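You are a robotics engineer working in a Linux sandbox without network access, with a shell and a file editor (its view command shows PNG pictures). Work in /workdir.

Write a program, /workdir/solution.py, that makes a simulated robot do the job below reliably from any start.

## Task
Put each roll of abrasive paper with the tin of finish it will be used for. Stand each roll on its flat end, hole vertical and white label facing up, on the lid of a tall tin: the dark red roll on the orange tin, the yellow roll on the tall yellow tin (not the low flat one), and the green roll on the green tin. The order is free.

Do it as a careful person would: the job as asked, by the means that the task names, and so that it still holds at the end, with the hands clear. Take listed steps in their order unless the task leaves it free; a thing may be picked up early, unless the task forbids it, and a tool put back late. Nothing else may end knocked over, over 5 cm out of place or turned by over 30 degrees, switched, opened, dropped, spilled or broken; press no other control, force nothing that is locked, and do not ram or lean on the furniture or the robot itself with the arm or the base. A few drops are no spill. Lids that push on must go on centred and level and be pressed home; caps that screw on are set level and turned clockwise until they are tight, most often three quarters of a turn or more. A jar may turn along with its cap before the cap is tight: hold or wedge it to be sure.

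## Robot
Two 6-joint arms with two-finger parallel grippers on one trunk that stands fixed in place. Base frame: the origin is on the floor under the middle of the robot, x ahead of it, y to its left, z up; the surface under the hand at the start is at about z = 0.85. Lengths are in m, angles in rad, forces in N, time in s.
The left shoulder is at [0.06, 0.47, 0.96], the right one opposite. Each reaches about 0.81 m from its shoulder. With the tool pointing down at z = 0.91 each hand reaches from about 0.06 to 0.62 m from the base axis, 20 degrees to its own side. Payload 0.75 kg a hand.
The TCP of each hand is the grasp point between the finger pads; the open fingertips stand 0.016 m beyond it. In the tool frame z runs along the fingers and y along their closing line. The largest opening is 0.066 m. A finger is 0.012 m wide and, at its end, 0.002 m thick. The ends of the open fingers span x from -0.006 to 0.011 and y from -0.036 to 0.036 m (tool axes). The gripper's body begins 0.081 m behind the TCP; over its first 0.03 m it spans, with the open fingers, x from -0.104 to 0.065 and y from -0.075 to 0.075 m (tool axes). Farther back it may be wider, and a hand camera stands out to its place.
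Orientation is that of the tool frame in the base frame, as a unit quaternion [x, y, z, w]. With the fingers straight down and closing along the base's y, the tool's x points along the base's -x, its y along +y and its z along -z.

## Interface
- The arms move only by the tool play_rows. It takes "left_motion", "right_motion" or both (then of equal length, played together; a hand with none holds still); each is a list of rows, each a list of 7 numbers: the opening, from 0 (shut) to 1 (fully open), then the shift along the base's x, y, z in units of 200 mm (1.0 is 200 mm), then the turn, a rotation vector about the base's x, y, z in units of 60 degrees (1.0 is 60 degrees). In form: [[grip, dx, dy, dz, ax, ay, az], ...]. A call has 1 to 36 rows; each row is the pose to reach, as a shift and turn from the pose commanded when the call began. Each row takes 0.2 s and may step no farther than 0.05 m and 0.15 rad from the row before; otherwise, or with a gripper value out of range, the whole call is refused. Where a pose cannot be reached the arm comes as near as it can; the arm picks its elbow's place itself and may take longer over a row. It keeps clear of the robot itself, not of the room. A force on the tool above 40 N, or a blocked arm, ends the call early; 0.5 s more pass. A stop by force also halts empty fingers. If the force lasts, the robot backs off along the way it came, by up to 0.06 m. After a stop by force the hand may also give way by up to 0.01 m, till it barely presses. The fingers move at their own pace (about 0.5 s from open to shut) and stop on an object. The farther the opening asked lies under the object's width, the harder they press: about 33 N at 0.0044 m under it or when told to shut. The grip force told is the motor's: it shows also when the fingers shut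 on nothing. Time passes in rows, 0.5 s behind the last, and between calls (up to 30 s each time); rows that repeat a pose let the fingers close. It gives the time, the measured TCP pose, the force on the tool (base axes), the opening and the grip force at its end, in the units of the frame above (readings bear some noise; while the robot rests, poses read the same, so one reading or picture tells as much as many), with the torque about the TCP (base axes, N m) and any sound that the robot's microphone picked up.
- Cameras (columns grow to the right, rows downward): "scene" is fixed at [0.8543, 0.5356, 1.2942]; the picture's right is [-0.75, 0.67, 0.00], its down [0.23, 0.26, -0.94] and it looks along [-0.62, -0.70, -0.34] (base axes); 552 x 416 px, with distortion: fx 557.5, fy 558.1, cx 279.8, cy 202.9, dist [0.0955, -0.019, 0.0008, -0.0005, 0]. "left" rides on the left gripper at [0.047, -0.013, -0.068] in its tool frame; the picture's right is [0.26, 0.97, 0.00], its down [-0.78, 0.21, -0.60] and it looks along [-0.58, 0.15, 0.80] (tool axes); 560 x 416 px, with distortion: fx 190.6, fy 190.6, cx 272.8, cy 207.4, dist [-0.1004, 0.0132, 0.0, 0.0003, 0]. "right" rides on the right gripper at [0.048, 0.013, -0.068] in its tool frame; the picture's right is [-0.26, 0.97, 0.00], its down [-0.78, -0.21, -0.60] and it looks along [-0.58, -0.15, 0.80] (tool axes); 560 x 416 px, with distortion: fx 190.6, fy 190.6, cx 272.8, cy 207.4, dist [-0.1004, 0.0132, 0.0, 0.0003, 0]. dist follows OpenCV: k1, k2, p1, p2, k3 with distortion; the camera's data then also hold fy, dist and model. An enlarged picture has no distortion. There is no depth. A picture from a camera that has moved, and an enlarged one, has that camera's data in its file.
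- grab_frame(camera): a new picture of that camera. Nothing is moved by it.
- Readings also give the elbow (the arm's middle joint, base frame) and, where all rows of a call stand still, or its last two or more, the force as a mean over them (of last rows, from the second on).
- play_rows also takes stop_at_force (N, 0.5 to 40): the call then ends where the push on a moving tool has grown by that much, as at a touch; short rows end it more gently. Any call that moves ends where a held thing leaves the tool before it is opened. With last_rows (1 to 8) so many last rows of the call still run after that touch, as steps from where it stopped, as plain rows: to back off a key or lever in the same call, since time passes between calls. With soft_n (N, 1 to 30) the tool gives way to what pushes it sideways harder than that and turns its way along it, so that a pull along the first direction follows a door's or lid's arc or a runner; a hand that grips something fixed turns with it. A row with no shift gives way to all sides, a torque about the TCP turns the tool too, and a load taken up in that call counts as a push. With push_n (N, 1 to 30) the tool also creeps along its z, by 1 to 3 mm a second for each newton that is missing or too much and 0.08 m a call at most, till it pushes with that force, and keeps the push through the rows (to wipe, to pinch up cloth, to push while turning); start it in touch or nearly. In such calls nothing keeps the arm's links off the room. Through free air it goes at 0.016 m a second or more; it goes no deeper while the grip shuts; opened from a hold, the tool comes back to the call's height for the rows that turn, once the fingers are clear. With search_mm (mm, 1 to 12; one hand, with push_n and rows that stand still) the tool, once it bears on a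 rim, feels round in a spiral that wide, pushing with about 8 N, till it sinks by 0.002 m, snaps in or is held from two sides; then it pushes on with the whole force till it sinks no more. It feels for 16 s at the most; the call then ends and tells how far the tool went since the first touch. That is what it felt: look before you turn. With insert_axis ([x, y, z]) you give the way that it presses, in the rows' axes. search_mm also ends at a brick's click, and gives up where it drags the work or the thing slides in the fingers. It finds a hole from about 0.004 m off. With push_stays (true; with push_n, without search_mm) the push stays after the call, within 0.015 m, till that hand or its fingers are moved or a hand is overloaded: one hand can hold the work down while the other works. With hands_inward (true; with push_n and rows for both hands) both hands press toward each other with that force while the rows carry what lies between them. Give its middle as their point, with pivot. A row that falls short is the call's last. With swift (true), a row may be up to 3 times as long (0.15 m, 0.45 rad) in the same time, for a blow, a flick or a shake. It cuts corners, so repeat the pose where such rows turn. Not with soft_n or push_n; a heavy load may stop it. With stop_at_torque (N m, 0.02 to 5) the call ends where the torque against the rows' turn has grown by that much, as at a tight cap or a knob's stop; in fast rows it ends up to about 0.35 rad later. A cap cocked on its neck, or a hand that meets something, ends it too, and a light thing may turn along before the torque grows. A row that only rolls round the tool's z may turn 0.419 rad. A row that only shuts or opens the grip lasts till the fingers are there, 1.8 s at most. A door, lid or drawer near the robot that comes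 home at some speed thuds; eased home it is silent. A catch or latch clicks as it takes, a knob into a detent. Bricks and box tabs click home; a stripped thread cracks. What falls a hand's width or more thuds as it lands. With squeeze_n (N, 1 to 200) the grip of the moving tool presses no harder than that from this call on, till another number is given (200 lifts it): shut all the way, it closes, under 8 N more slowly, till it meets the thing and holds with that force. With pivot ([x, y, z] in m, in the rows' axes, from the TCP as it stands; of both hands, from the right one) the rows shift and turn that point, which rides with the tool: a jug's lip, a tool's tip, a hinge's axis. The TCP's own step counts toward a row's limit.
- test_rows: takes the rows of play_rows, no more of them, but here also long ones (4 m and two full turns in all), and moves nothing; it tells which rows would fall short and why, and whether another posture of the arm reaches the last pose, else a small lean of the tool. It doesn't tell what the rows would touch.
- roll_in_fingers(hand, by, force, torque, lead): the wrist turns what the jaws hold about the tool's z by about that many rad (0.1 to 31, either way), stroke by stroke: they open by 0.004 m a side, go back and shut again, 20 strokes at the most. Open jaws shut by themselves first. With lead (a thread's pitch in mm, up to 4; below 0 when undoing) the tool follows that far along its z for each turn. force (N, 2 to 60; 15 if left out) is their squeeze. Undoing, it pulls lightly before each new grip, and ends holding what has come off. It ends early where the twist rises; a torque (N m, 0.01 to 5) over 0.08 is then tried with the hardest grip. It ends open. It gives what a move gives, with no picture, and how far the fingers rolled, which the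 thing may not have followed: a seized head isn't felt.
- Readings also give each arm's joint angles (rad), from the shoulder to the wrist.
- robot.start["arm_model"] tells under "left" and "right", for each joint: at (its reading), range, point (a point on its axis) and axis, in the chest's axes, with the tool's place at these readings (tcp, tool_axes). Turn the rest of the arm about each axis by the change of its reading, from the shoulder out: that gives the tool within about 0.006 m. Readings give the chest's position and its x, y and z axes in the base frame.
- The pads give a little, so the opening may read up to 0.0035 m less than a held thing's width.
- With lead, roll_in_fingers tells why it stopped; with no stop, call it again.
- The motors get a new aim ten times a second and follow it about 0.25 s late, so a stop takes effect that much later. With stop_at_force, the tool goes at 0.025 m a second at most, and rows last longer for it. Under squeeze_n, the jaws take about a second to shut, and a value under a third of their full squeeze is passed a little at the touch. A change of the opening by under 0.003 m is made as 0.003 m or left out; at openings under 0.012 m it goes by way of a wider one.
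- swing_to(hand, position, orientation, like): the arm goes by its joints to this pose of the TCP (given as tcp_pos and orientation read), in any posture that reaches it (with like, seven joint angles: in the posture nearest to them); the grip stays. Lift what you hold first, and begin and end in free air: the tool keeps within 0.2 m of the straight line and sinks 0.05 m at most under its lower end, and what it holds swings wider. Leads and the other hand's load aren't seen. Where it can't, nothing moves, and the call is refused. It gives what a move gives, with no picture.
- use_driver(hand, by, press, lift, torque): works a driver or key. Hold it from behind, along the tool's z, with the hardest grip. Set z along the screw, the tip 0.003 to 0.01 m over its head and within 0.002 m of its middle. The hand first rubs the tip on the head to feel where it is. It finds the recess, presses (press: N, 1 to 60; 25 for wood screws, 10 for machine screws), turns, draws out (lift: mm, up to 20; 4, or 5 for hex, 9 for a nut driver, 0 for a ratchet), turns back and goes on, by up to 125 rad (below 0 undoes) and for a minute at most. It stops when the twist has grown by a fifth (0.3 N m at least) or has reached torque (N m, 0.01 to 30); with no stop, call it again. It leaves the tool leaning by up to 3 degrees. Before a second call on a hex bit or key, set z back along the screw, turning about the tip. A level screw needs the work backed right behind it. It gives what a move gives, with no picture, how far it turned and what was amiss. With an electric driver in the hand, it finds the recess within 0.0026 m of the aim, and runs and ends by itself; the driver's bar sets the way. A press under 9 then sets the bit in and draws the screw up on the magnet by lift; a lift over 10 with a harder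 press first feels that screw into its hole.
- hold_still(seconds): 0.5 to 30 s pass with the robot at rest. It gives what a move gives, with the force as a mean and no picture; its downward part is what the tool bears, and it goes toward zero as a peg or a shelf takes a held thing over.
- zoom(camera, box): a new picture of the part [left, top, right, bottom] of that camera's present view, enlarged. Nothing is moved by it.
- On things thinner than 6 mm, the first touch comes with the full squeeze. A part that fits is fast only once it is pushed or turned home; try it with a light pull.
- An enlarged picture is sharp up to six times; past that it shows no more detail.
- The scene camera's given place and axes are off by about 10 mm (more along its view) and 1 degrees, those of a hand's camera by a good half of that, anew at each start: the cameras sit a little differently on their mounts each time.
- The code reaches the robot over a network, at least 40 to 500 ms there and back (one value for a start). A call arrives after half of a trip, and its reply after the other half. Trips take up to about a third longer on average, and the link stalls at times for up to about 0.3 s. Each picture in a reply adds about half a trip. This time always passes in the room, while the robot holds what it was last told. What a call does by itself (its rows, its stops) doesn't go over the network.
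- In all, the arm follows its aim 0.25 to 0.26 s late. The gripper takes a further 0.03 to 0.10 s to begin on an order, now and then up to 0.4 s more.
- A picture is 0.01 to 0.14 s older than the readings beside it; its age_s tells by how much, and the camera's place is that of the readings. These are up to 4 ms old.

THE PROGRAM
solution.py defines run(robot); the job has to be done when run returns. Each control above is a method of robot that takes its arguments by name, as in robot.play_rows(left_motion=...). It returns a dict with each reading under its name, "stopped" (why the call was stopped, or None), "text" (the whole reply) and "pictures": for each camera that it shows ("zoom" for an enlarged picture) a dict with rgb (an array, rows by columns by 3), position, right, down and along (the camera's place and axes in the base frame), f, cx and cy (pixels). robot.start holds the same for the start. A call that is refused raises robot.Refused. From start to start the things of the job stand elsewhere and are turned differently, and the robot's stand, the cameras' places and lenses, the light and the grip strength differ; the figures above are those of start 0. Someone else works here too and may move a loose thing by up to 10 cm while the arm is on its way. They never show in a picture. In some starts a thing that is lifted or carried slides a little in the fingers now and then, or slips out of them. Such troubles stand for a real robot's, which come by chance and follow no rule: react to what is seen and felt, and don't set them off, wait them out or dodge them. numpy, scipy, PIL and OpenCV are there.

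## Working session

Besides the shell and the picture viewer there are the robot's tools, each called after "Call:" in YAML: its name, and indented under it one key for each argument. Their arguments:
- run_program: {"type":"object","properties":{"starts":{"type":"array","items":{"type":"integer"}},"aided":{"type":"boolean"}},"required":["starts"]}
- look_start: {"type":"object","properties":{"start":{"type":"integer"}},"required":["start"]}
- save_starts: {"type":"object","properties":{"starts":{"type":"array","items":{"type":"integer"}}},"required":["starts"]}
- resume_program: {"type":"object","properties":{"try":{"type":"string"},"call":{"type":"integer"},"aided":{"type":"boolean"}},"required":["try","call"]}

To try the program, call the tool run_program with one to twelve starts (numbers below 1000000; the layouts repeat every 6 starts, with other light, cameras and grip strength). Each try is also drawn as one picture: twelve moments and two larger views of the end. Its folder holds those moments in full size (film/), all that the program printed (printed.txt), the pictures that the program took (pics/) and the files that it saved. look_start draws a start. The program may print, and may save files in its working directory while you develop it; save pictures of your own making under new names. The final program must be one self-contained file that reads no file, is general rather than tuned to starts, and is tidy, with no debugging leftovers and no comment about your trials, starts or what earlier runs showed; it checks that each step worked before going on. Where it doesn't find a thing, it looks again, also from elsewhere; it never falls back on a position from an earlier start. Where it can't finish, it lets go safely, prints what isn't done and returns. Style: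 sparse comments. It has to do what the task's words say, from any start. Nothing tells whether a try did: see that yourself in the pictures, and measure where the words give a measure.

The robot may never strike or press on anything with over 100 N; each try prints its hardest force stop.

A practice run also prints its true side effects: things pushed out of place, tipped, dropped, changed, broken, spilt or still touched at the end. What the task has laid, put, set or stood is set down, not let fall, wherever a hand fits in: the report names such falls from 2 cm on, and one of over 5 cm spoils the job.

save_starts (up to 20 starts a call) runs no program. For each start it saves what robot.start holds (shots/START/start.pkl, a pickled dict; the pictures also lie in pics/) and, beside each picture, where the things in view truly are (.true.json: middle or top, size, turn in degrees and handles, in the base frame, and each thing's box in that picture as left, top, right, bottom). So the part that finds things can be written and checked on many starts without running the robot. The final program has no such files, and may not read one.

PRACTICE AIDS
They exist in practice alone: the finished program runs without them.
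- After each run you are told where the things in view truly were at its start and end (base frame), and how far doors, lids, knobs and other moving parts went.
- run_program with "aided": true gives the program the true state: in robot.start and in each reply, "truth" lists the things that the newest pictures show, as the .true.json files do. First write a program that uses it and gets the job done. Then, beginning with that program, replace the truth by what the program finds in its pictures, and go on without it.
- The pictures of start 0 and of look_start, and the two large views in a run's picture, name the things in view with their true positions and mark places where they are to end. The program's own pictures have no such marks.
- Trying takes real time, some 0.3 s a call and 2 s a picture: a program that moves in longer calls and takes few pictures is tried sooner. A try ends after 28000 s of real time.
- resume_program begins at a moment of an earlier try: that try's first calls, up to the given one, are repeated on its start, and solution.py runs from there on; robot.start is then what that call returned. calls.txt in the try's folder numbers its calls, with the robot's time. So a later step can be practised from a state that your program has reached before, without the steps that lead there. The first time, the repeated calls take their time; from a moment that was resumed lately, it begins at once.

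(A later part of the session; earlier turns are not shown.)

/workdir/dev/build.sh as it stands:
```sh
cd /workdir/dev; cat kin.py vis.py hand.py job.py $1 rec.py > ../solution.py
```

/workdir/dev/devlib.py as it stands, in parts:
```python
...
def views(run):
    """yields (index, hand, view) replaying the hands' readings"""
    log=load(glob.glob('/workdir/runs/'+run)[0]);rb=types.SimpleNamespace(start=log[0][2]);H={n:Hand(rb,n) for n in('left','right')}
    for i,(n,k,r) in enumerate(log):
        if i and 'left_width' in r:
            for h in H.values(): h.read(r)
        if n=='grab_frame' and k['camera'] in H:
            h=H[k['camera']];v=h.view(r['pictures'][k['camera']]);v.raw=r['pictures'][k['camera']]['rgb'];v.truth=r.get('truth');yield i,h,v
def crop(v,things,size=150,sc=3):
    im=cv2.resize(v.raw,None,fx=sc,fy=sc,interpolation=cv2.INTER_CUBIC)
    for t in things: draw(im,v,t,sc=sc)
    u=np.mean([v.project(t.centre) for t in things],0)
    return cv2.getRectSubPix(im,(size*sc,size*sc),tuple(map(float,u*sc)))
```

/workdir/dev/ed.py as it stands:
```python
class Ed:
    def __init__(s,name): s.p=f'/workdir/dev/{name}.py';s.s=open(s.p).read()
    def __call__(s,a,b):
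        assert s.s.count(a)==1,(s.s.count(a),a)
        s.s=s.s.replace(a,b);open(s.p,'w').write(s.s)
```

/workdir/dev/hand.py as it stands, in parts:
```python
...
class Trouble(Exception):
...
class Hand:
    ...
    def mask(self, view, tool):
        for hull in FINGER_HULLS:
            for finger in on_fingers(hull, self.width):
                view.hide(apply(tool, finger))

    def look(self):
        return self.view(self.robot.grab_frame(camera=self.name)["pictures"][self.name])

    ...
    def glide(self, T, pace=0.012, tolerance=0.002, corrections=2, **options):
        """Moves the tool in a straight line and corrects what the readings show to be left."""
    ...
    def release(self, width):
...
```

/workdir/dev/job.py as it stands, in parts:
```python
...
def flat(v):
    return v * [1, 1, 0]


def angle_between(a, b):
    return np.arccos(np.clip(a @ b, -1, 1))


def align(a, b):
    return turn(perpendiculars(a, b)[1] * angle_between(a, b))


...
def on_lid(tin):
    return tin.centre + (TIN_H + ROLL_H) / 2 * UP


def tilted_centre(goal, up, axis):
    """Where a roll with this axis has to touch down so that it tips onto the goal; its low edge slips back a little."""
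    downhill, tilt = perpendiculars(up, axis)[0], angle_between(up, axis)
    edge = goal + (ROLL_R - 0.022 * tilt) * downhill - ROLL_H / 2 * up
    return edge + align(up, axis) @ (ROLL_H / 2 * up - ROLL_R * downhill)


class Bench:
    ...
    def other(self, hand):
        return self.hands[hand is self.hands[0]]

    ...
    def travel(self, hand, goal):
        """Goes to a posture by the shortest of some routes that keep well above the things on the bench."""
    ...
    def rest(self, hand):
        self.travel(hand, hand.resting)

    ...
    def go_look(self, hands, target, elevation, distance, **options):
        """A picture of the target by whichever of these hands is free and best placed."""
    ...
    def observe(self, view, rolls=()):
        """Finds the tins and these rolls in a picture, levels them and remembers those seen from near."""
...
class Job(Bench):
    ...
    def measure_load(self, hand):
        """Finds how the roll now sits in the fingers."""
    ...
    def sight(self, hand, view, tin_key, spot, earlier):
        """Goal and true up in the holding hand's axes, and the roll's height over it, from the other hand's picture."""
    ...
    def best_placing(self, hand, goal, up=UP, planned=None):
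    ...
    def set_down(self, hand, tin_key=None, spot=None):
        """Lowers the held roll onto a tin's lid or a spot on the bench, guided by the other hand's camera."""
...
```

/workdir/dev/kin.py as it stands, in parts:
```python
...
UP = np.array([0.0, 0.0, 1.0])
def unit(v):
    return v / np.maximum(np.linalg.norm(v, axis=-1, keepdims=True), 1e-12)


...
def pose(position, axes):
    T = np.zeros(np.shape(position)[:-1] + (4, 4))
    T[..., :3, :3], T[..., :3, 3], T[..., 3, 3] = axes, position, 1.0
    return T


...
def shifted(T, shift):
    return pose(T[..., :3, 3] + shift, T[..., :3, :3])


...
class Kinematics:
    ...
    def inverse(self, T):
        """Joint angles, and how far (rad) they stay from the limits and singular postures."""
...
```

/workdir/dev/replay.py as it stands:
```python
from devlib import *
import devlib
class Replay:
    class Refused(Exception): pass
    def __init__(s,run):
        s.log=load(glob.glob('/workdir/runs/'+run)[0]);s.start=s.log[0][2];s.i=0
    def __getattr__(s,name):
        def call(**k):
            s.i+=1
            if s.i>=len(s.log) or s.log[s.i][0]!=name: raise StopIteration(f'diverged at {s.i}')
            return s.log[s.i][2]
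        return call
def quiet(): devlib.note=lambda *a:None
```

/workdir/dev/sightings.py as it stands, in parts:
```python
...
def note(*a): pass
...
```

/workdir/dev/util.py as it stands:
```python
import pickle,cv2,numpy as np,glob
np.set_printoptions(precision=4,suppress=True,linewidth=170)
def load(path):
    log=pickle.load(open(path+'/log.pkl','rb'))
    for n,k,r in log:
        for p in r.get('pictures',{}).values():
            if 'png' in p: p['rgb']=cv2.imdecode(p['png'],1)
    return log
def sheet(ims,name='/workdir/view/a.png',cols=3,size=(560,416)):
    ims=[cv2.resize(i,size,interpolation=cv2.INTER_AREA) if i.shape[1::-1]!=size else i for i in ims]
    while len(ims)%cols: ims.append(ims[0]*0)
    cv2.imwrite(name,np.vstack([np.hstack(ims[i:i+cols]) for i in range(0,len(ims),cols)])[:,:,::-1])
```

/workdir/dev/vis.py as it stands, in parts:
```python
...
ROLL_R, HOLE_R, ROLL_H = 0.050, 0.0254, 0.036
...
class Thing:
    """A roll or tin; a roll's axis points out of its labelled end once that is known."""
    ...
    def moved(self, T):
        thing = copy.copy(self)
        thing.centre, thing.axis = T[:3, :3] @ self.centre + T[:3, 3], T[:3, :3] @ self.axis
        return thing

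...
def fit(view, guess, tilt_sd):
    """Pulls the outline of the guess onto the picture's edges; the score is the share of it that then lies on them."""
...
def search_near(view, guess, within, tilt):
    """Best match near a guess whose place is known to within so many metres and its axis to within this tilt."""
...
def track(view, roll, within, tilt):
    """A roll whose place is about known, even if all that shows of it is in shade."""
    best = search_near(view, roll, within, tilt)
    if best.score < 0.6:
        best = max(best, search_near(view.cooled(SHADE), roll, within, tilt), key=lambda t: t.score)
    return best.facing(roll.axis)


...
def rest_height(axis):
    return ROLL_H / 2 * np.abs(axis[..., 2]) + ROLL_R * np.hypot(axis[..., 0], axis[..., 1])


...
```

```bash
cd /workdir && sed -n '1,/plan red/p' runs/015_start8/out.txt | grep -E "held|place|in hand|result|TROUB" | sed 's/  */ /g'| cut -c1-110; grep "result green" runs/015_start8/out.txt; python3 - <<'EOF'
import sys;sys.path.insert(0,'/workdir/dev')
from util import *
log=load('/workdir/runs/015_start8')
for i,(n,k,r) in enumerate(log[:56]):
    t=r.get('truth')
    if t and i>26:
        R=[np.array(x['centre']) for x in t if x['name']=='abrasive roll' and x['centre'][2]>.96]
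        if R: print(i,n,R[0],'read',r.get('left_tcp_pos'),r.get('left_width'))
EOF
```

```text
[25] in hand 0.78 width 0.0261 moved [ 2.5 0.7 -0.1] 1.1
[27] in hand 0.89 width 0.0258 moved [ 0.1 -0.1 0.2] 0.6
[29] held 0.85 [ 0.7 5.9 20.3] [-0.122 0.058 0.991] [-0.079 0.08 0.994]
[29] place height 63.9 miss 47.9 tilt 0.0 [ 0.95 0.5 1.01 -0.44 1.15 -2.21]
[33] in hand 0.91 width 0.0258 moved [-0.1 0.1 0.1] 0.1
[34] held 0.95 [ 3.2 6.2 19.2] [-0.018 0.038 0.999] [0.024 0.043 0.999]
[34] place height 20.3 miss 2.3 tilt 2.4 [ 0.84 0.64 0.89 -0.27 1.14 -2.47]
[36] in hand 0.89 width 0.0258 moved [ 0. -0. -0.] 0.3
[37] held 0.94 [ 2.7 7.5 22.7] [-0.049 0.056 0.997] [-0.011 0.074 0.997]
[37] place height 22.7 miss 4.5 tilt 0.0 [ 0.84 0.6 0.98 -0.28 1.06 -2.44]
[41] in hand 0.91 width 0.0258 moved [-0. 0. -0.] 0.4
[42] held 0.96 [-0.9 -0.6 0.1] [0.009 0.082 0.997] [0.028 0.037 0.999]
[42] place height 8.6 miss 2.4 tilt 4.7 [ 0.82 0.64 0.9 -0.22 1.11 -2.59]
[44] in hand 0.92 width 0.0258 moved [ 0. -0. -0.1] 0.2
[45] held 0.93 [-1. -1.7 -0.6] [-0.004 0.101 0.995] [0.009 0.051 0.999]
[45] place height 6.9 miss 0.4 tilt 5.8 [ 0.82 0.62 0.93 -0.22 1.07 -2.59]
[51] result green [ 4.7 17.8 0. ] -30 [-0.02 -0.03 1. ] True
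[51] result green [ 4.7 17.8  0. ] -30 [-0.02 -0.03  1.  ] True
[155] result green [ 2.5 14.7  0. ] 2 [0.01 0.   1.  ] True
27 grab_frame [ 0.465 -0.003  1.035] read None None
28 play_rows [ 0.465 -0.002  1.036] read [0.4654, 0.0385, 1.0505] 0.0258
29 grab_frame [ 0.465 -0.002  1.036] read None None
30 play_rows [0.501 0.004 0.989] read [0.5079, 0.0441, 1.0049] 0.0258
31 play_rows [0.502 0.004 0.989] read [0.5083, 0.0444, 1.0048] 0.0258
32 play_rows [0.503 0.005 0.989] read [0.5088, 0.0448, 1.0046] 0.0258
33 grab_frame [0.503 0.005 0.989] read None None
34 grab_frame [0.503 0.005 0.989] read None None
35 play_rows [0.503 0.006 0.99 ] read [0.5085, 0.0463, 1.0048] 0.0258
36 grab_frame [0.503 0.006 0.99 ] read None None
37 grab_frame [0.503 0.006 0.99 ] read None None
38 play_rows [0.502 0.004 0.988] read [0.5113, 0.0434, 1.0045] 0.0258
39 play_rows [0.502 0.004 0.989] read [0.5121, 0.0436, 1.0044] 0.0258
40 play_rows [0.502 0.004 0.989] read [0.5124, 0.0437, 1.0043] 0.0258
41 grab_frame [0.502 0.004 0.989] read None None
42 grab_frame [0.502 0.004 0.989] read None None
43 play_rows [0.504 0.003 0.989] read [0.514, 0.0426, 1.0044] 0.0258
44 grab_frame [0.504 0.003 0.989] read None None
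45 grab_frame [0.504 0.003 0.989] read None None
46 play_rows [0.504 0.003 0.986] read [0.5144, 0.0431, 1.0049] 0.0519
47 play_rows [0.504 0.003 0.986] read [0.4804, 0.0593, 1.063] 0.0519
48 play_rows [0.504 0.003 0.986] read [0.412, 0.2893, 1.1472] 0.0519
49 play_rows [0.504 0.003 0.986] read [0.3301, 0.3604, 1.1695] 0.0519
50 play_rows [0.504 0.003 0.986] read [0.3299, 0.3605, 1.1693] 0.0519
51 grab_frame [0.504 0.003 0.986] read None None
52 play_rows [0.504 0.003 0.986] read [0.3292, 0.3609, 1.1692] 0.0519
53 grab_frame [0.504 0.003 0.986] read None None
54 play_rows [0.504 0.003 0.986] read [0.3288, 0.3609, 1.1688] 0.0519
55 grab_frame [0.504 0.003 0.986] read None None
```

```bash
cd /workdir && grep "find ('tin', 'green')" runs/015_start8/out.txt | sed 's/  */ /g'| cut -c1-90 | head -12; cat > /tmp/e.py <<'EOF'
import sys;sys.path.insert(0,'/workdir/dev')
from replay import *
ims=[]
for i,h,v in views('015_start8'):
    if i in (29,34,51):
        t=Thing('tin','green',np.array([.502,-.012,.909]),UP);r=search_near(v,t,.04,.08);ray=unit(r.centre-v.eye)
        print(i,r.score,r.centre,[(round(f.score,2),round(1000*(f.centre-r.centre)@ray)) for f in (fit(v,Thing(*t.key,r.centre+d*ray,r.axis),.08) for d in(-.04,-.03,-.02,-.01,0,.02))])
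        ims.append(crop(v,[r],size=110,sc=4))
sheet(ims,cols=3,size=(440,440))
EOF
python3 /tmp/e.py
```

```text
[3] find ('tin', 'green') 0.76 [ 0.506 -0.006 0.903] [ 0. -0. 1.]
[6] find ('tin', 'green') 0.76 [ 0.503 -0.016 0.907] [0.01 0.02 1. ]
[9] find ('tin', 'green') 0.51 [ 0.503 -0.01 0.903] [0. 0.01 1. ]
[11] find ('tin', 'green') 0.83 [ 0.501 -0.006 0.906] [ 0.01 -0.02 1. ]
[29] find ('tin', 'green') 0.67 [0.499 0.003 0.882] [0.05 0.06 1. ]
[34] find ('tin', 'green') 0.7 [0.5 0.002 0.885] [0.05 0.05 1. ]
[37] find ('tin', 'green') 0.71 [0.499 0.003 0.881] [0.05 0.07 1. ]
[42] find ('tin', 'green') 0.67 [ 0.501 -0.013 0.905] [0.01 0. 1. ]
[45] find ('tin', 'green') 0.65 [ 0.501 -0.014 0.906] [ 0.01 -0. 1. ]
[51] find ('tin', 'green') 0.68 [ 0.5 -0.001 0.883] [0.04 0.04 1. ]
[53] find ('tin', 'green') 0.82 [ 0.5 -0.011 0.906] [ 0.02 -0.03 1. ]
[71] find ('tin', 'green') 0.85 [ 0.503 -0.007 0.902] [ 0.01 -0. 1. ]
29 0.6757548617289542 [0.4987 0.003  0.8818] [(np.float64(0.61), -25), (np.float64(0.61), -25), (np.float64(0.61), -25), (np.float64(0.67), 0), (np.float64(0.67), 0), (np.float64(0.67), 1)]
34 0.7074190175900953 [0.4999 0.0024 0.8843] [(np.float64(0.66), -20), (np.float64(0.65), -19), (np.float64(0.65), -19), (np.float64(0.7), 1), (np.float64(0.71), 0), (np.float64(0.71), 1)]
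51 0.6830758998814357 [ 0.4999 -0.0004  0.8827] [(np.float64(0.66), -25), (np.float64(0.66), -25), (np.float64(0.66), -25), (np.float64(0.68), 0), (np.float64(0.69), 0), (np.float64(0.68), 0)]
```

View /workdir/view/a.png

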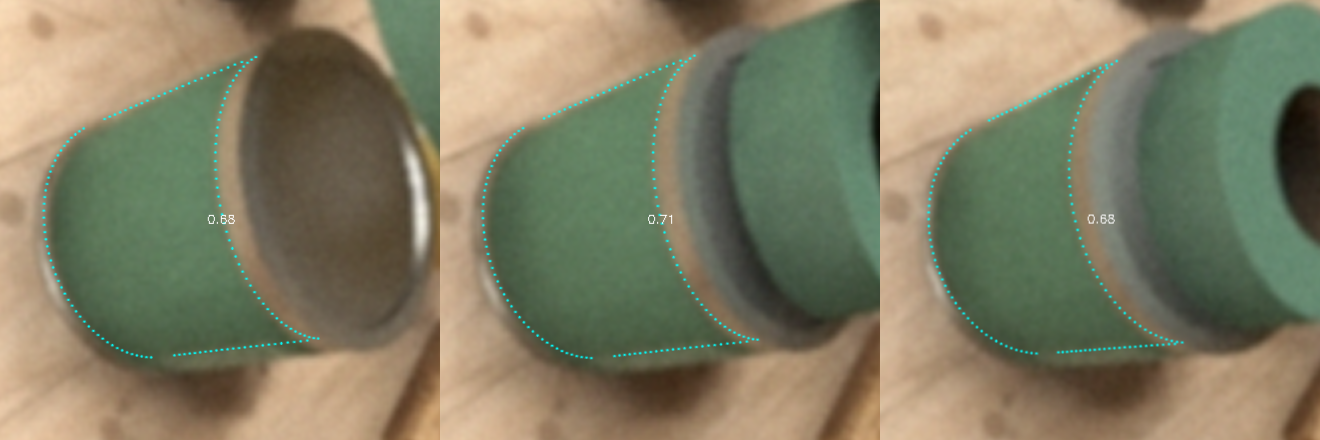

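```bash
cd /workdir && python3 - <<'EOF'
import sys;sys.path.insert(0,'/workdir/dev')
from ed import Ed
j=Ed('job');k=Ed('kin')
k("import Counter, namedtuple","import Counter")
j('''
Sighting = namedtuple("Sighting", "goal offset weight")
''','')
s=j.s;a=s.index("    def sight(");b=s.index("    def best_placing")
j(s[a:b],'')
j('''class Bench:
''','''class Approach:
    """Where a held roll has to go, in its hand's axes, as the other hand's camera sees it from one place."""

    def __init__(self, hand):
        self.hand, self.offset, self.score, self.votes = hand, None, 0.0, []
        self.goal = self.up = self.ray = self.height = self.aim = None

    def update(self, view, place, sureness):
        """Finds the roll in a levelled picture that shows its place; False if it doesn't show well."""
        held = self.hand.load.moved(self.hand.pose)
        guess = track(view, held, 0.045, 0.03) if self.offset is None else held.moved(self.offset)
        self.hand.mask(view, shifted(self.hand.pose, guess.centre - held.centre))
        roll = track(view, guess, 0.012, 0.03)
        note("  held", round(roll.score, 2), (1000 * (roll.centre - held.centre)).round(1), roll.axis.round(3), held.axis.round(3))
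        if roll.score < 0.55 or angle_between(roll.axis, held.axis) > 0.3:
            return False
        if roll.score > self.score:
            R = align(held.axis, roll.axis)
            self.offset, self.score = pose(roll.centre - R @ held.centre, R), roll.score
        roll = roll.moved(view.level)
        R = align(roll.axis, held.axis)
        goal, self.up, self.ray = held.centre + R @ (place - roll.centre), R @ UP, R @ unit(roll.centre - view.eye)
        # Distance is the least certain part of a fit, so the best pictures so far decide it.
        self.votes = [vote for vote in self.votes if np.linalg.norm(np.cross(vote[0] - goal, self.ray)) < 0.022]
        self.votes.append((goal, (roll.score * sureness) ** 12))
        goals, weights = zip(*self.votes)
        self.goal = goal + (np.average(goals, 0, weights) - goal) @ self.ray * self.ray
        self.height = (held.centre - self.goal) @ self.up + ROLL_H / 2 - rest_height(roll.axis)
        return True

    def fix_distance(self, rise=0.0):
        """Slides the goal along the line of sight until it is so much higher, and keeps it at that distance."""
        self.goal = self.goal + rise / min(self.ray @ self.up, -0.3) * self.ray
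        self.height -= rise
        self.votes = [(self.goal, 1e3)]

    def landed(self):
        """Whether the roll stopped short of the height that it was lowered to, which then tells the true height."""
        if self.aim is None or self.height < self.aim + 0.005:
            return False
        self.fix_distance(self.height - np.clip(self.height, -0.003, 0.003))
        return True


class Bench:
''')
s=j.s;a=s.index("    def set_down(");b=s.index("    def deliver")
j(s[a:b],'''    def set_down(self, hand, tin_key=None, spot=None):
        """Lowers the held roll onto a tin's lid or a spot on the bench, guided by the other hand's camera."""
        eye, eyes, approach = self.other(hand), [], None
        place = on_lid(self.things[tin_key]) if tin_key else spot
        self.rest(eye)
        T, q = self.best_placing(hand, place)
        self.travel(hand, q)
        for _ in range(14):
            self.measure_load(hand)
            if approach is None:
                view = self.go_look([eye], place - 0.01 * UP, 0.6, 0.26, partner=[hand.kin.inverse(T)[0]], avoid=eyes)
                approach, eyes = Approach(hand), eyes + [view.eye]
            else:
                view = eye.look()
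            tin = self.observe(view).get(tin_key)
            place = on_lid(tin) if tin else place
            if (tin_key and not tin) or not approach.update(view, place, tin.score if tin else 1.0):
                if len(eyes) == 3:
                    self.things.pop(tin_key, None)
                    raise Trouble("the roll and its place could not be seen together")
                approach = None
                continue
            if np.linalg.norm(flat(approach.goal - hand.load.moved(T).centre)) > 0.06 or approach.height < -0.04:
                raise Trouble("the place for the roll isn't where it was seen")
            note("  raw height", round(1000 * approach.height, 1), approach.aim)
            landed, held, up = approach.landed(), hand.load.moved(hand.pose), approach.up
            if approach.height > 0.022:
                T = self.best_placing(hand, approach.goal, up, T)[0]
            else:
                T = shifted(hand.pose, tilted_centre(approach.goal, up, held.axis) - held.centre)
            miss = np.linalg.norm(np.cross(T[:3, 3] - hand.pose[:3, 3], up))
            note("  place", "height", round(1000 * approach.height, 1), "miss", round(1000 * miss, 1), "landed", landed, "tilt", np.degrees(angle_between(hand.load.moved(T).axis, up)).round(1), hand.q.round(2))
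            if landed and miss < 0.009:
                self.things[held.key] = Thing(*held.key, on_lid(self.things[tin_key]) if tin_key else spot, UP)
                return hand.release(0.052)
            hand.engaged, approach.aim = True, None
            if approach.height < 0.022 and miss < 0.007:
                approach.fix_distance()
                approach.aim = min(approach.height, 0) - 0.009
                hand.glide(shifted(T, approach.aim * up), pace=0.006, corrections=0)
            else:
                hand.glide(shifted(T, 0.012 * up))
        raise Trouble("the roll could not be brought onto its place")

''')
EOF
sh dev/build.sh
```

```text
(no output)
```

Call:
run_program:
  starts: [8,3,5,14]
  aided: true

```text
start 8: the program ran to its end; ended at 178 s after 108 calls; force stops 0; side effects: none; picture: runs/016_start8/film.png
truly, at the start (base frame, m): abrasive roll middle [0.35, -0.245, 0.901], turned -90.0 degrees; varnish tin middle [0.583, -0.201, 0.909], turned 4.0 degrees; abrasive roll middle [0.344, 0.134, 0.899], turned -89.0 degrees; shellac tin middle [0.533, 0.162, 0.909], turned -70.0 degrees; abrasive roll middle [0.35, -0.095, 0.901], turned -90.0 degrees; hard wax oil tin middle [0.502, -0.012, 0.909], turned -171.0 degrees; battery pack middle [0.35, -0.17, 0.885], turned -90.0 degrees; tape measure middle [0.4, 0.13, 0.883], turned -90.0 degrees; oak rail middle [0.52, -0.4, 0.865], turned -97.0 degrees; middle bench drawer middle [0.429, -0.075, 0.695], slid to 0.0 (shut 0.0, open 0.36); ash board middle [0.38, 0.45, 0.86], turned 0.0 degrees; glue brush middle [0.62, -0.38, 0.857], turned -90.0 degrees
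truly, at the end (base frame, m): abrasive roll middle [0.583, -0.201, 0.986], turned 7.0 degrees; varnish tin middle [0.583, -0.201, 0.909], turned 4.0 degrees; abrasive roll middle [0.534, 0.16, 0.986], turned 35.0 degrees; shellac tin middle [0.533, 0.162, 0.909], turned -70.0 degrees; abrasive roll middle [0.5, -0.013, 0.986], turned -176.0 degrees; hard wax oil tin middle [0.502, -0.012, 0.909], turned -171.0 degrees; ash board middle [0.38, 0.45, 0.86], turned 0.0 degrees; battery pack middle [0.35, -0.17, 0.885], turned -90.0 degrees; oak rail middle [0.52, -0.4, 0.865], turned -97.0 degrees; right dowel middle [0.57, 0.36, 0.898], slid to 0.0 (shut 0.0, open 0.014); walnut board middle [0.33, -0.57, 0.861], turned -90.0 degrees; tape measure middle [0.4, 0.13, 0.883], turned -90.0 degrees; left dowel middle [0.57, 0.5, 0.898], slid to 0.0 (shut 0.0, open 0.014); ash offcut middle [0.265, 0.59, 0.862], turned -60.0 degrees; dowelled rail middle [0.57, 0.43, 0.87], turned -90.0 degrees; glue brush middle [0.62, -0.38, 0.857], turned -90.0 degrees
truly, parts that move: middle bench drawer slides from 0 (shut) to 360 (open) mm: 0 at the start, 0 to 0 on the way, 0 at the end; right dowel slides from 0 (shut) to 14 (open) mm: 0 at the start, 0 to 0 on the way, 0 at the end; left dowel slides from 0 (shut) to 14 (open) mm: 0 at the start, 0 to 0 on the way, 0 at the end
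cpu 14

start 3: the program ran to its end; ended at 175 s after 98 calls; force stops 0; side effects: none; picture: runs/016_start3/film.png
truly, at the start (base frame, m): abrasive roll middle [0.4, -0.195, 0.901], turned -90.0 degrees; varnish tin middle [0.599, -0.148, 0.909], turned -126.0 degrees; abrasive roll middle [0.394, 0.184, 0.899], turned -89.0 degrees; shellac tin middle [0.546, 0.261, 0.909], turned -102.0 degrees; abrasive roll middle [0.4, -0.045, 0.901], turned -90.0 degrees; hard wax oil tin middle [0.628, 0.025, 0.909], turned -179.0 degrees; battery pack middle [0.4, -0.12, 0.885], turned -90.0 degrees; tape measure middle [0.45, 0.18, 0.883], turned -90.0 degrees; oak rail middle [0.57, -0.35, 0.865], turned -97.0 degrees
truly, at the end (base frame, m): abrasive roll middle [0.598, -0.15, 0.986], turned -5.0 degrees; varnish tin middle [0.599, -0.148, 0.909], turned -126.0 degrees; abrasive roll middle [0.548, 0.259, 0.986], turned 11.0 degrees; shellac tin middle [0.546, 0.261, 0.909], turned -102.0 degrees; abrasive roll middle [0.63, 0.034, 0.986], turned -160.0 degrees; hard wax oil tin middle [0.628, 0.025, 0.909], turned -179.0 degrees; ash board middle [0.43, 0.5, 0.86], turned 0.0 degrees; walnut board middle [0.38, -0.52, 0.861], turned -90.0 degrees; tape measure middle [0.45, 0.18, 0.883], turned -90.0 degrees; battery pack middle [0.4, -0.12, 0.885], turned -90.0 degrees; oak rail middle [0.57, -0.35, 0.865], turned -97.0 degrees; right dowel middle [0.62, 0.41, 0.898], slid to 0.0 (shut 0.0, open 0.014); ash offcut middle [0.315, 0.64, 0.862], turned -60.0 degrees; dowelled rail middle [0.62, 0.48, 0.87], turned -90.0 degrees; walnut offcut middle [0.38, 0.67, 0.862], turned -90.0 degrees; left dowel middle [0.62, 0.55, 0.898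], slid to 0.0 (shut 0.0, open 0.014)
truly, parts that move: right dowel slides from 0 (shut) to 14 (open) mm: 0 at the start, 0 to 0 on the way, 0 at the end; left dowel slides from 0 (shut) to 14 (open) mm: 0 at the start, 0 to 0 on the way, 0 at the end
cpu 12

start 5: the program ran to its end; ended at 181 s after 103 calls; force stops 0; side effects: none; picture: runs/016_start5/film.png
truly, at the start (base frame, m): abrasive roll middle [0.4, -0.245, 0.901], turned -90.0 degrees; varnish tin middle [0.551, -0.212, 0.909], turned -99.0 degrees; abrasive roll middle [0.394, 0.134, 0.899], turned -89.0 degrees; shellac tin middle [0.563, 0.204, 0.909], turned 151.0 degrees; abrasive roll middle [0.4, -0.095, 0.901], turned -90.0 degrees; hard wax oil tin middle [0.538, -0.031, 0.909], turned -120.0 degrees; battery pack middle [0.4, -0.17, 0.885], turned -90.0 degrees; tape measure middle [0.45, 0.13, 0.883], turned -90.0 degrees; oak rail middle [0.57, -0.4, 0.865], turned -97.0 degrees; ash board middle [0.43, 0.45, 0.86], turned 0.0 degrees; middle bench drawer middle [0.479, -0.075, 0.695], slid to 0.0 (shut 0.0, open 0.36)
truly, at the end (base frame, m): abrasive roll middle [0.554, -0.208, 0.986], turned -5.0 degrees; varnish tin middle [0.551, -0.212, 0.909], turned -99.0 degrees; abrasive roll middle [0.565, 0.207, 0.986], turned 18.0 degrees; shellac tin middle [0.563, 0.204, 0.909], turned 152.0 degrees; abrasive roll middle [0.535, -0.038, 0.986], turned -161.0 degrees; hard wax oil tin middle [0.538, -0.031, 0.909], turned -120.0 degrees; ash board middle [0.43, 0.45, 0.86], turned 0.0 degrees; battery pack middle [0.4, -0.17, 0.885], turned -90.0 degrees; walnut board middle [0.38, -0.57, 0.861], turned -90.0 degrees; ash offcut middle [0.315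, 0.59, 0.862], turned -60.0 degrees; oak rail middle [0.57, -0.4, 0.865], turned -97.0 degrees; tape measure middle [0.45, 0.13, 0.883], turned -90.0 degrees; right dowel middle [0.62, 0.36, 0.898], slid to 0.0 (shut 0.0, open 0.014); walnut offcut middle [0.38, 0.62, 0.862], turned -90.0 degrees; left dowel middle [0.62, 0.5, 0.898], slid to 0.0 (shut 0.0, open 0.014); dowelled rail middle [0.62, 0.43, 0.87], turned -90.0 degrees
truly, parts that move: middle bench drawer slides from 0 (shut) to 360 (open) mm: 0 at the start, 0 to 0 on the way, 0 at the end; right dowel slides from 0 (shut) to 14 (open) mm: 0 at the start, 0 to 0 on the way, 0 at the end; left dowel slides from 0 (shut) to 14 (open) mm: 0 at the start, 0 to 0 on the way, 0 at the end
cpu 13

start 14: the program ran to its end; ended at 178 s after 100 calls; force stops 0; side effects: none; picture: runs/016_start14/film.png
truly, at the start (base frame, m): abrasive roll middle [0.35, -0.245, 0.901], turned -90.0 degrees; varnish tin middle [0.583, -0.201, 0.909], turned 4.0 degrees; abrasive roll middle [0.344, 0.134, 0.899], turned -89.0 degrees; shellac tin middle [0.533, 0.162, 0.909], turned -70.0 degrees; abrasive roll middle [0.35, -0.095, 0.901], turned -90.0 degrees; hard wax oil tin middle [0.502, -0.012, 0.909], turned -171.0 degrees; battery pack middle [0.35, -0.17, 0.885], turned -90.0 degrees; tape measure middle [0.4, 0.13, 0.883], turned -90.0 degrees; oak rail middle [0.52, -0.4, 0.865], turned -97.0 degrees; middle bench drawer middle [0.429, -0.075, 0.695], slid to 0.0 (shut 0.0, open 0.36); glue brush middle [0.62, -0.38, 0.857], turned -90.0 degrees
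truly, at the end (base frame, m): abrasive roll middle [0.583, -0.199, 0.986], turned -2.0 degrees; varnish tin middle [0.583, -0.201, 0.909], turned 4.0 degrees; abrasive roll middle [0.534, 0.161, 0.986], turned 19.0 degrees; shellac tin middle [0.533, 0.162, 0.909], turned -70.0 degrees; abrasive roll middle [0.501, -0.012, 0.986], turned -178.0 degrees; hard wax oil tin middle [0.502, -0.012, 0.909], turned -171.0 degrees; ash board middle [0.38, 0.45, 0.86], turned 0.0 degrees; battery pack middle [0.35, -0.17, 0.885], turned -90.0 degrees; oak rail middle [0.52, -0.4, 0.865], turned -97.0 degrees; right dowel middle [0.57, 0.36, 0.898], slid to 0.0 (shut 0.0, open 0.014); walnut board middle [0.33, -0.57, 0.861], turned -90.0 degrees; tape measure middle [0.401, 0.13, 0.883], turned -90.0 degrees; left dowel middle [0.57, 0.5, 0.898], slid to 0.0 (shut 0.0, open 0.014); dowelled rail middle [0.57, 0.43, 0.87], turned -90.0 degrees; walnut offcut middle [0.33, 0.62, 0.862], turned -90.0 degrees; glue brush middle [0.62, -0.38, 0.857], turned -90.0 degrees
truly, parts that move: middle bench drawer slides from 0 (shut) to 360 (open) mm: 0 at the start, 0 to 0 on the way, 0 at the end; right dowel slides from 0 (shut) to 14 (open) mm: 0 at the start, 0 to 0 on the way, 0 at the end; left dowel slides from 0 (shut) to 14 (open) mm: 0 at the start, 0 to 0 on the way, 0 at the end
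cpu 12
```

```bash
cd /workdir && for d in runs/016*; do echo == $d; grep -E "raw height|  place|TROUB|Error" $d/out.txt | sed -E 's/  */ /g; s/\[ ?[0-9.-]+ [^]]*\]$//; s/(-0\.[0-9]{4})[0-9]*/\1/' | paste - - | sed -E 's/\t\[[0-9]+\] place height/ ->/'; done
```

```text
== runs/016_start14
[23] raw height 38.8 None -> 38.8 miss 32.0 landed False tilt 12.6 
[28] raw height 8.5 None -> 8.5 miss 1.5 landed False tilt 12.0 
[31] raw height 1.3 -0.009 -> 1.3 miss 1.3 landed True tilt 8.3 
[53] raw height 52.0 None -> 52.0 miss 24.8 landed False tilt 0.0 
[57] raw height 12.6 None -> 12.6 miss 1.8 landed False tilt 0.5 
[60] raw height 0.1 -0.009 -> 0.1 miss 2.0 landed True tilt 0.4 
[81] raw height 54.0 None -> 54.0 miss 23.3 landed False tilt 6.3 
[84] raw height 9.0 None -> 9.0 miss 3.6 landed False tilt 6.9 
[87] raw height -2.6 -0.009 -> -2.6 miss 1.1 landed True tilt 7.1 
== runs/016_start3
[25] raw height 29.8 None -> 29.8 miss 62.2 landed False tilt 28.4 
[28] raw height 0.1 None -> 0.1 miss 2.3 landed False tilt 27.8 
[31] raw height -0.6 -0.009 -> -0.6 miss 2.2 landed True tilt 29.1 
[51] raw height 39.0 None -> 39.0 miss 22.4 landed False tilt 3.2 
[55] raw height 11.2 None -> 11.2 miss 2.4 landed False tilt 2.6 
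[58] raw height -0.6 -0.009 -> -0.6 miss 1.4 landed True tilt 2.8 
[78] raw height 54.4 None -> 54.4 miss 34.3 landed False tilt 0.0 
[82] raw height 10.2 None -> 10.2 miss 2.1 landed False tilt 0.8 
[85] raw height 3.0 -0.009 -> 3.0 miss 1.3 landed True tilt 2.4 
== runs/016_start5
[25] raw height 23.6 None -> 23.6 miss 35.9 landed False tilt 22.1 
[30] raw height 14.9 None -> 14.9 miss 1.2 landed False tilt 22.3 
[33] raw height -2.4 -0.009 -> -2.4 miss 0.2 landed True tilt 23.1 
[55] raw height 42.8 None -> 42.8 miss 13.8 landed False tilt 6.3 
[60] raw height 9.2 None -> 9.2 miss 1.8 landed False tilt 6.7 
[63] raw height -0.2 -0.009 -> -0.2 miss 6.0 landed True tilt 1.4 
[83] raw height 59.5 None -> 59.5 miss 15.9 landed False tilt 3.2 
[87] raw height 10.3 None -> 10.3 miss 0.8 landed False tilt 3.4 
[90] raw height 5.2 -0.009 -> 3.0 miss 3.9 landed True tilt 1.9 
== runs/016_start8
[23] raw height 63.3 None -> 63.3 miss 38.8 landed False tilt 3.2 
[28] raw height -0.1 None -> -0.1 miss 15.3 landed False tilt 6.5 
[32] raw height 11.0 None -> 11.0 miss 1.2 landed False tilt 5.9 
[35] raw height 0.4 -0.009 -> 0.4 miss 1.5 landed True tilt 6.8 
[57] raw height 44.8 None -> 44.8 miss 23.8 landed False tilt 3.2 
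[62] raw height 6.6 None -> 6.6 miss 1.0 landed False tilt 3.4 
[65] raw height -0.7 -0.009 -> -0.7 miss 2.7 landed True tilt 0.9 
[86] raw height 50.1 None -> 50.1 miss 8.7 landed False tilt 3.2 
[89] raw height 8.0 None -> 8.0 miss 3.5 landed False tilt 3.7 
[92] raw height -4.2 -0.009 -> -4.2 miss 1.9 landed False tilt 3.0 
[95] raw height -3.5 -0.0131 -> -3.0 miss 1.6 landed True tilt 2.5 
```

```bash
cd /workdir; ls; ls dev runs | head -100; wc -l dev/kin.py dev/vis.py dev/hand.py dev/job.py solution.py; cat dev/build.sh
```

```text
dev
pics
runs
shots
solution.py
start0
view
dev:
build.sh
collect.py
collect2.py
devlib.py
ed.py
ev.sh
evalvis.py
exp1.py
exp2.py
exp3.py
exp4.py
hand.py
job.py
job_v0.py
job_v1.py
kin.py
moved.py
rec.py
replay.py
show.py
sightings.py
summ.py
util.py
vis.py

runs:
002_start1
003_start3
004_start6
004_start7
004_start9
005_start14
005_start15
006_start0
007_start0
008_start0
008_start3
009_start1
009_start10
009_start11
009_start12
009_start13
009_start2
009_start4
009_start5
009_start6
009_start7
009_start8
009_start9
010_start12
010_start7
011_start18
011_start19
011_start20
011_start21
011_start22
011_start23
012_start0
012_start1
012_start2
012_start3
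013_start1
013_start2
013_start4
013_start5
014_start1
014_start10
014_start11
014_start2
014_start6
014_start9
015_start11
015_start15
015_start16
015_start7
015_start8
015_start9
016_start14
016_start3
016_start5
016_start8
    84 dev/kin.py
   360 dev/vis.py
   166 dev/hand.py
   662 dev/job.py
  1316 solution.py
  2588 total
cd /workdir/dev; cat kin.py vis.py hand.py job.py $1 rec.py > ../solution.py
```

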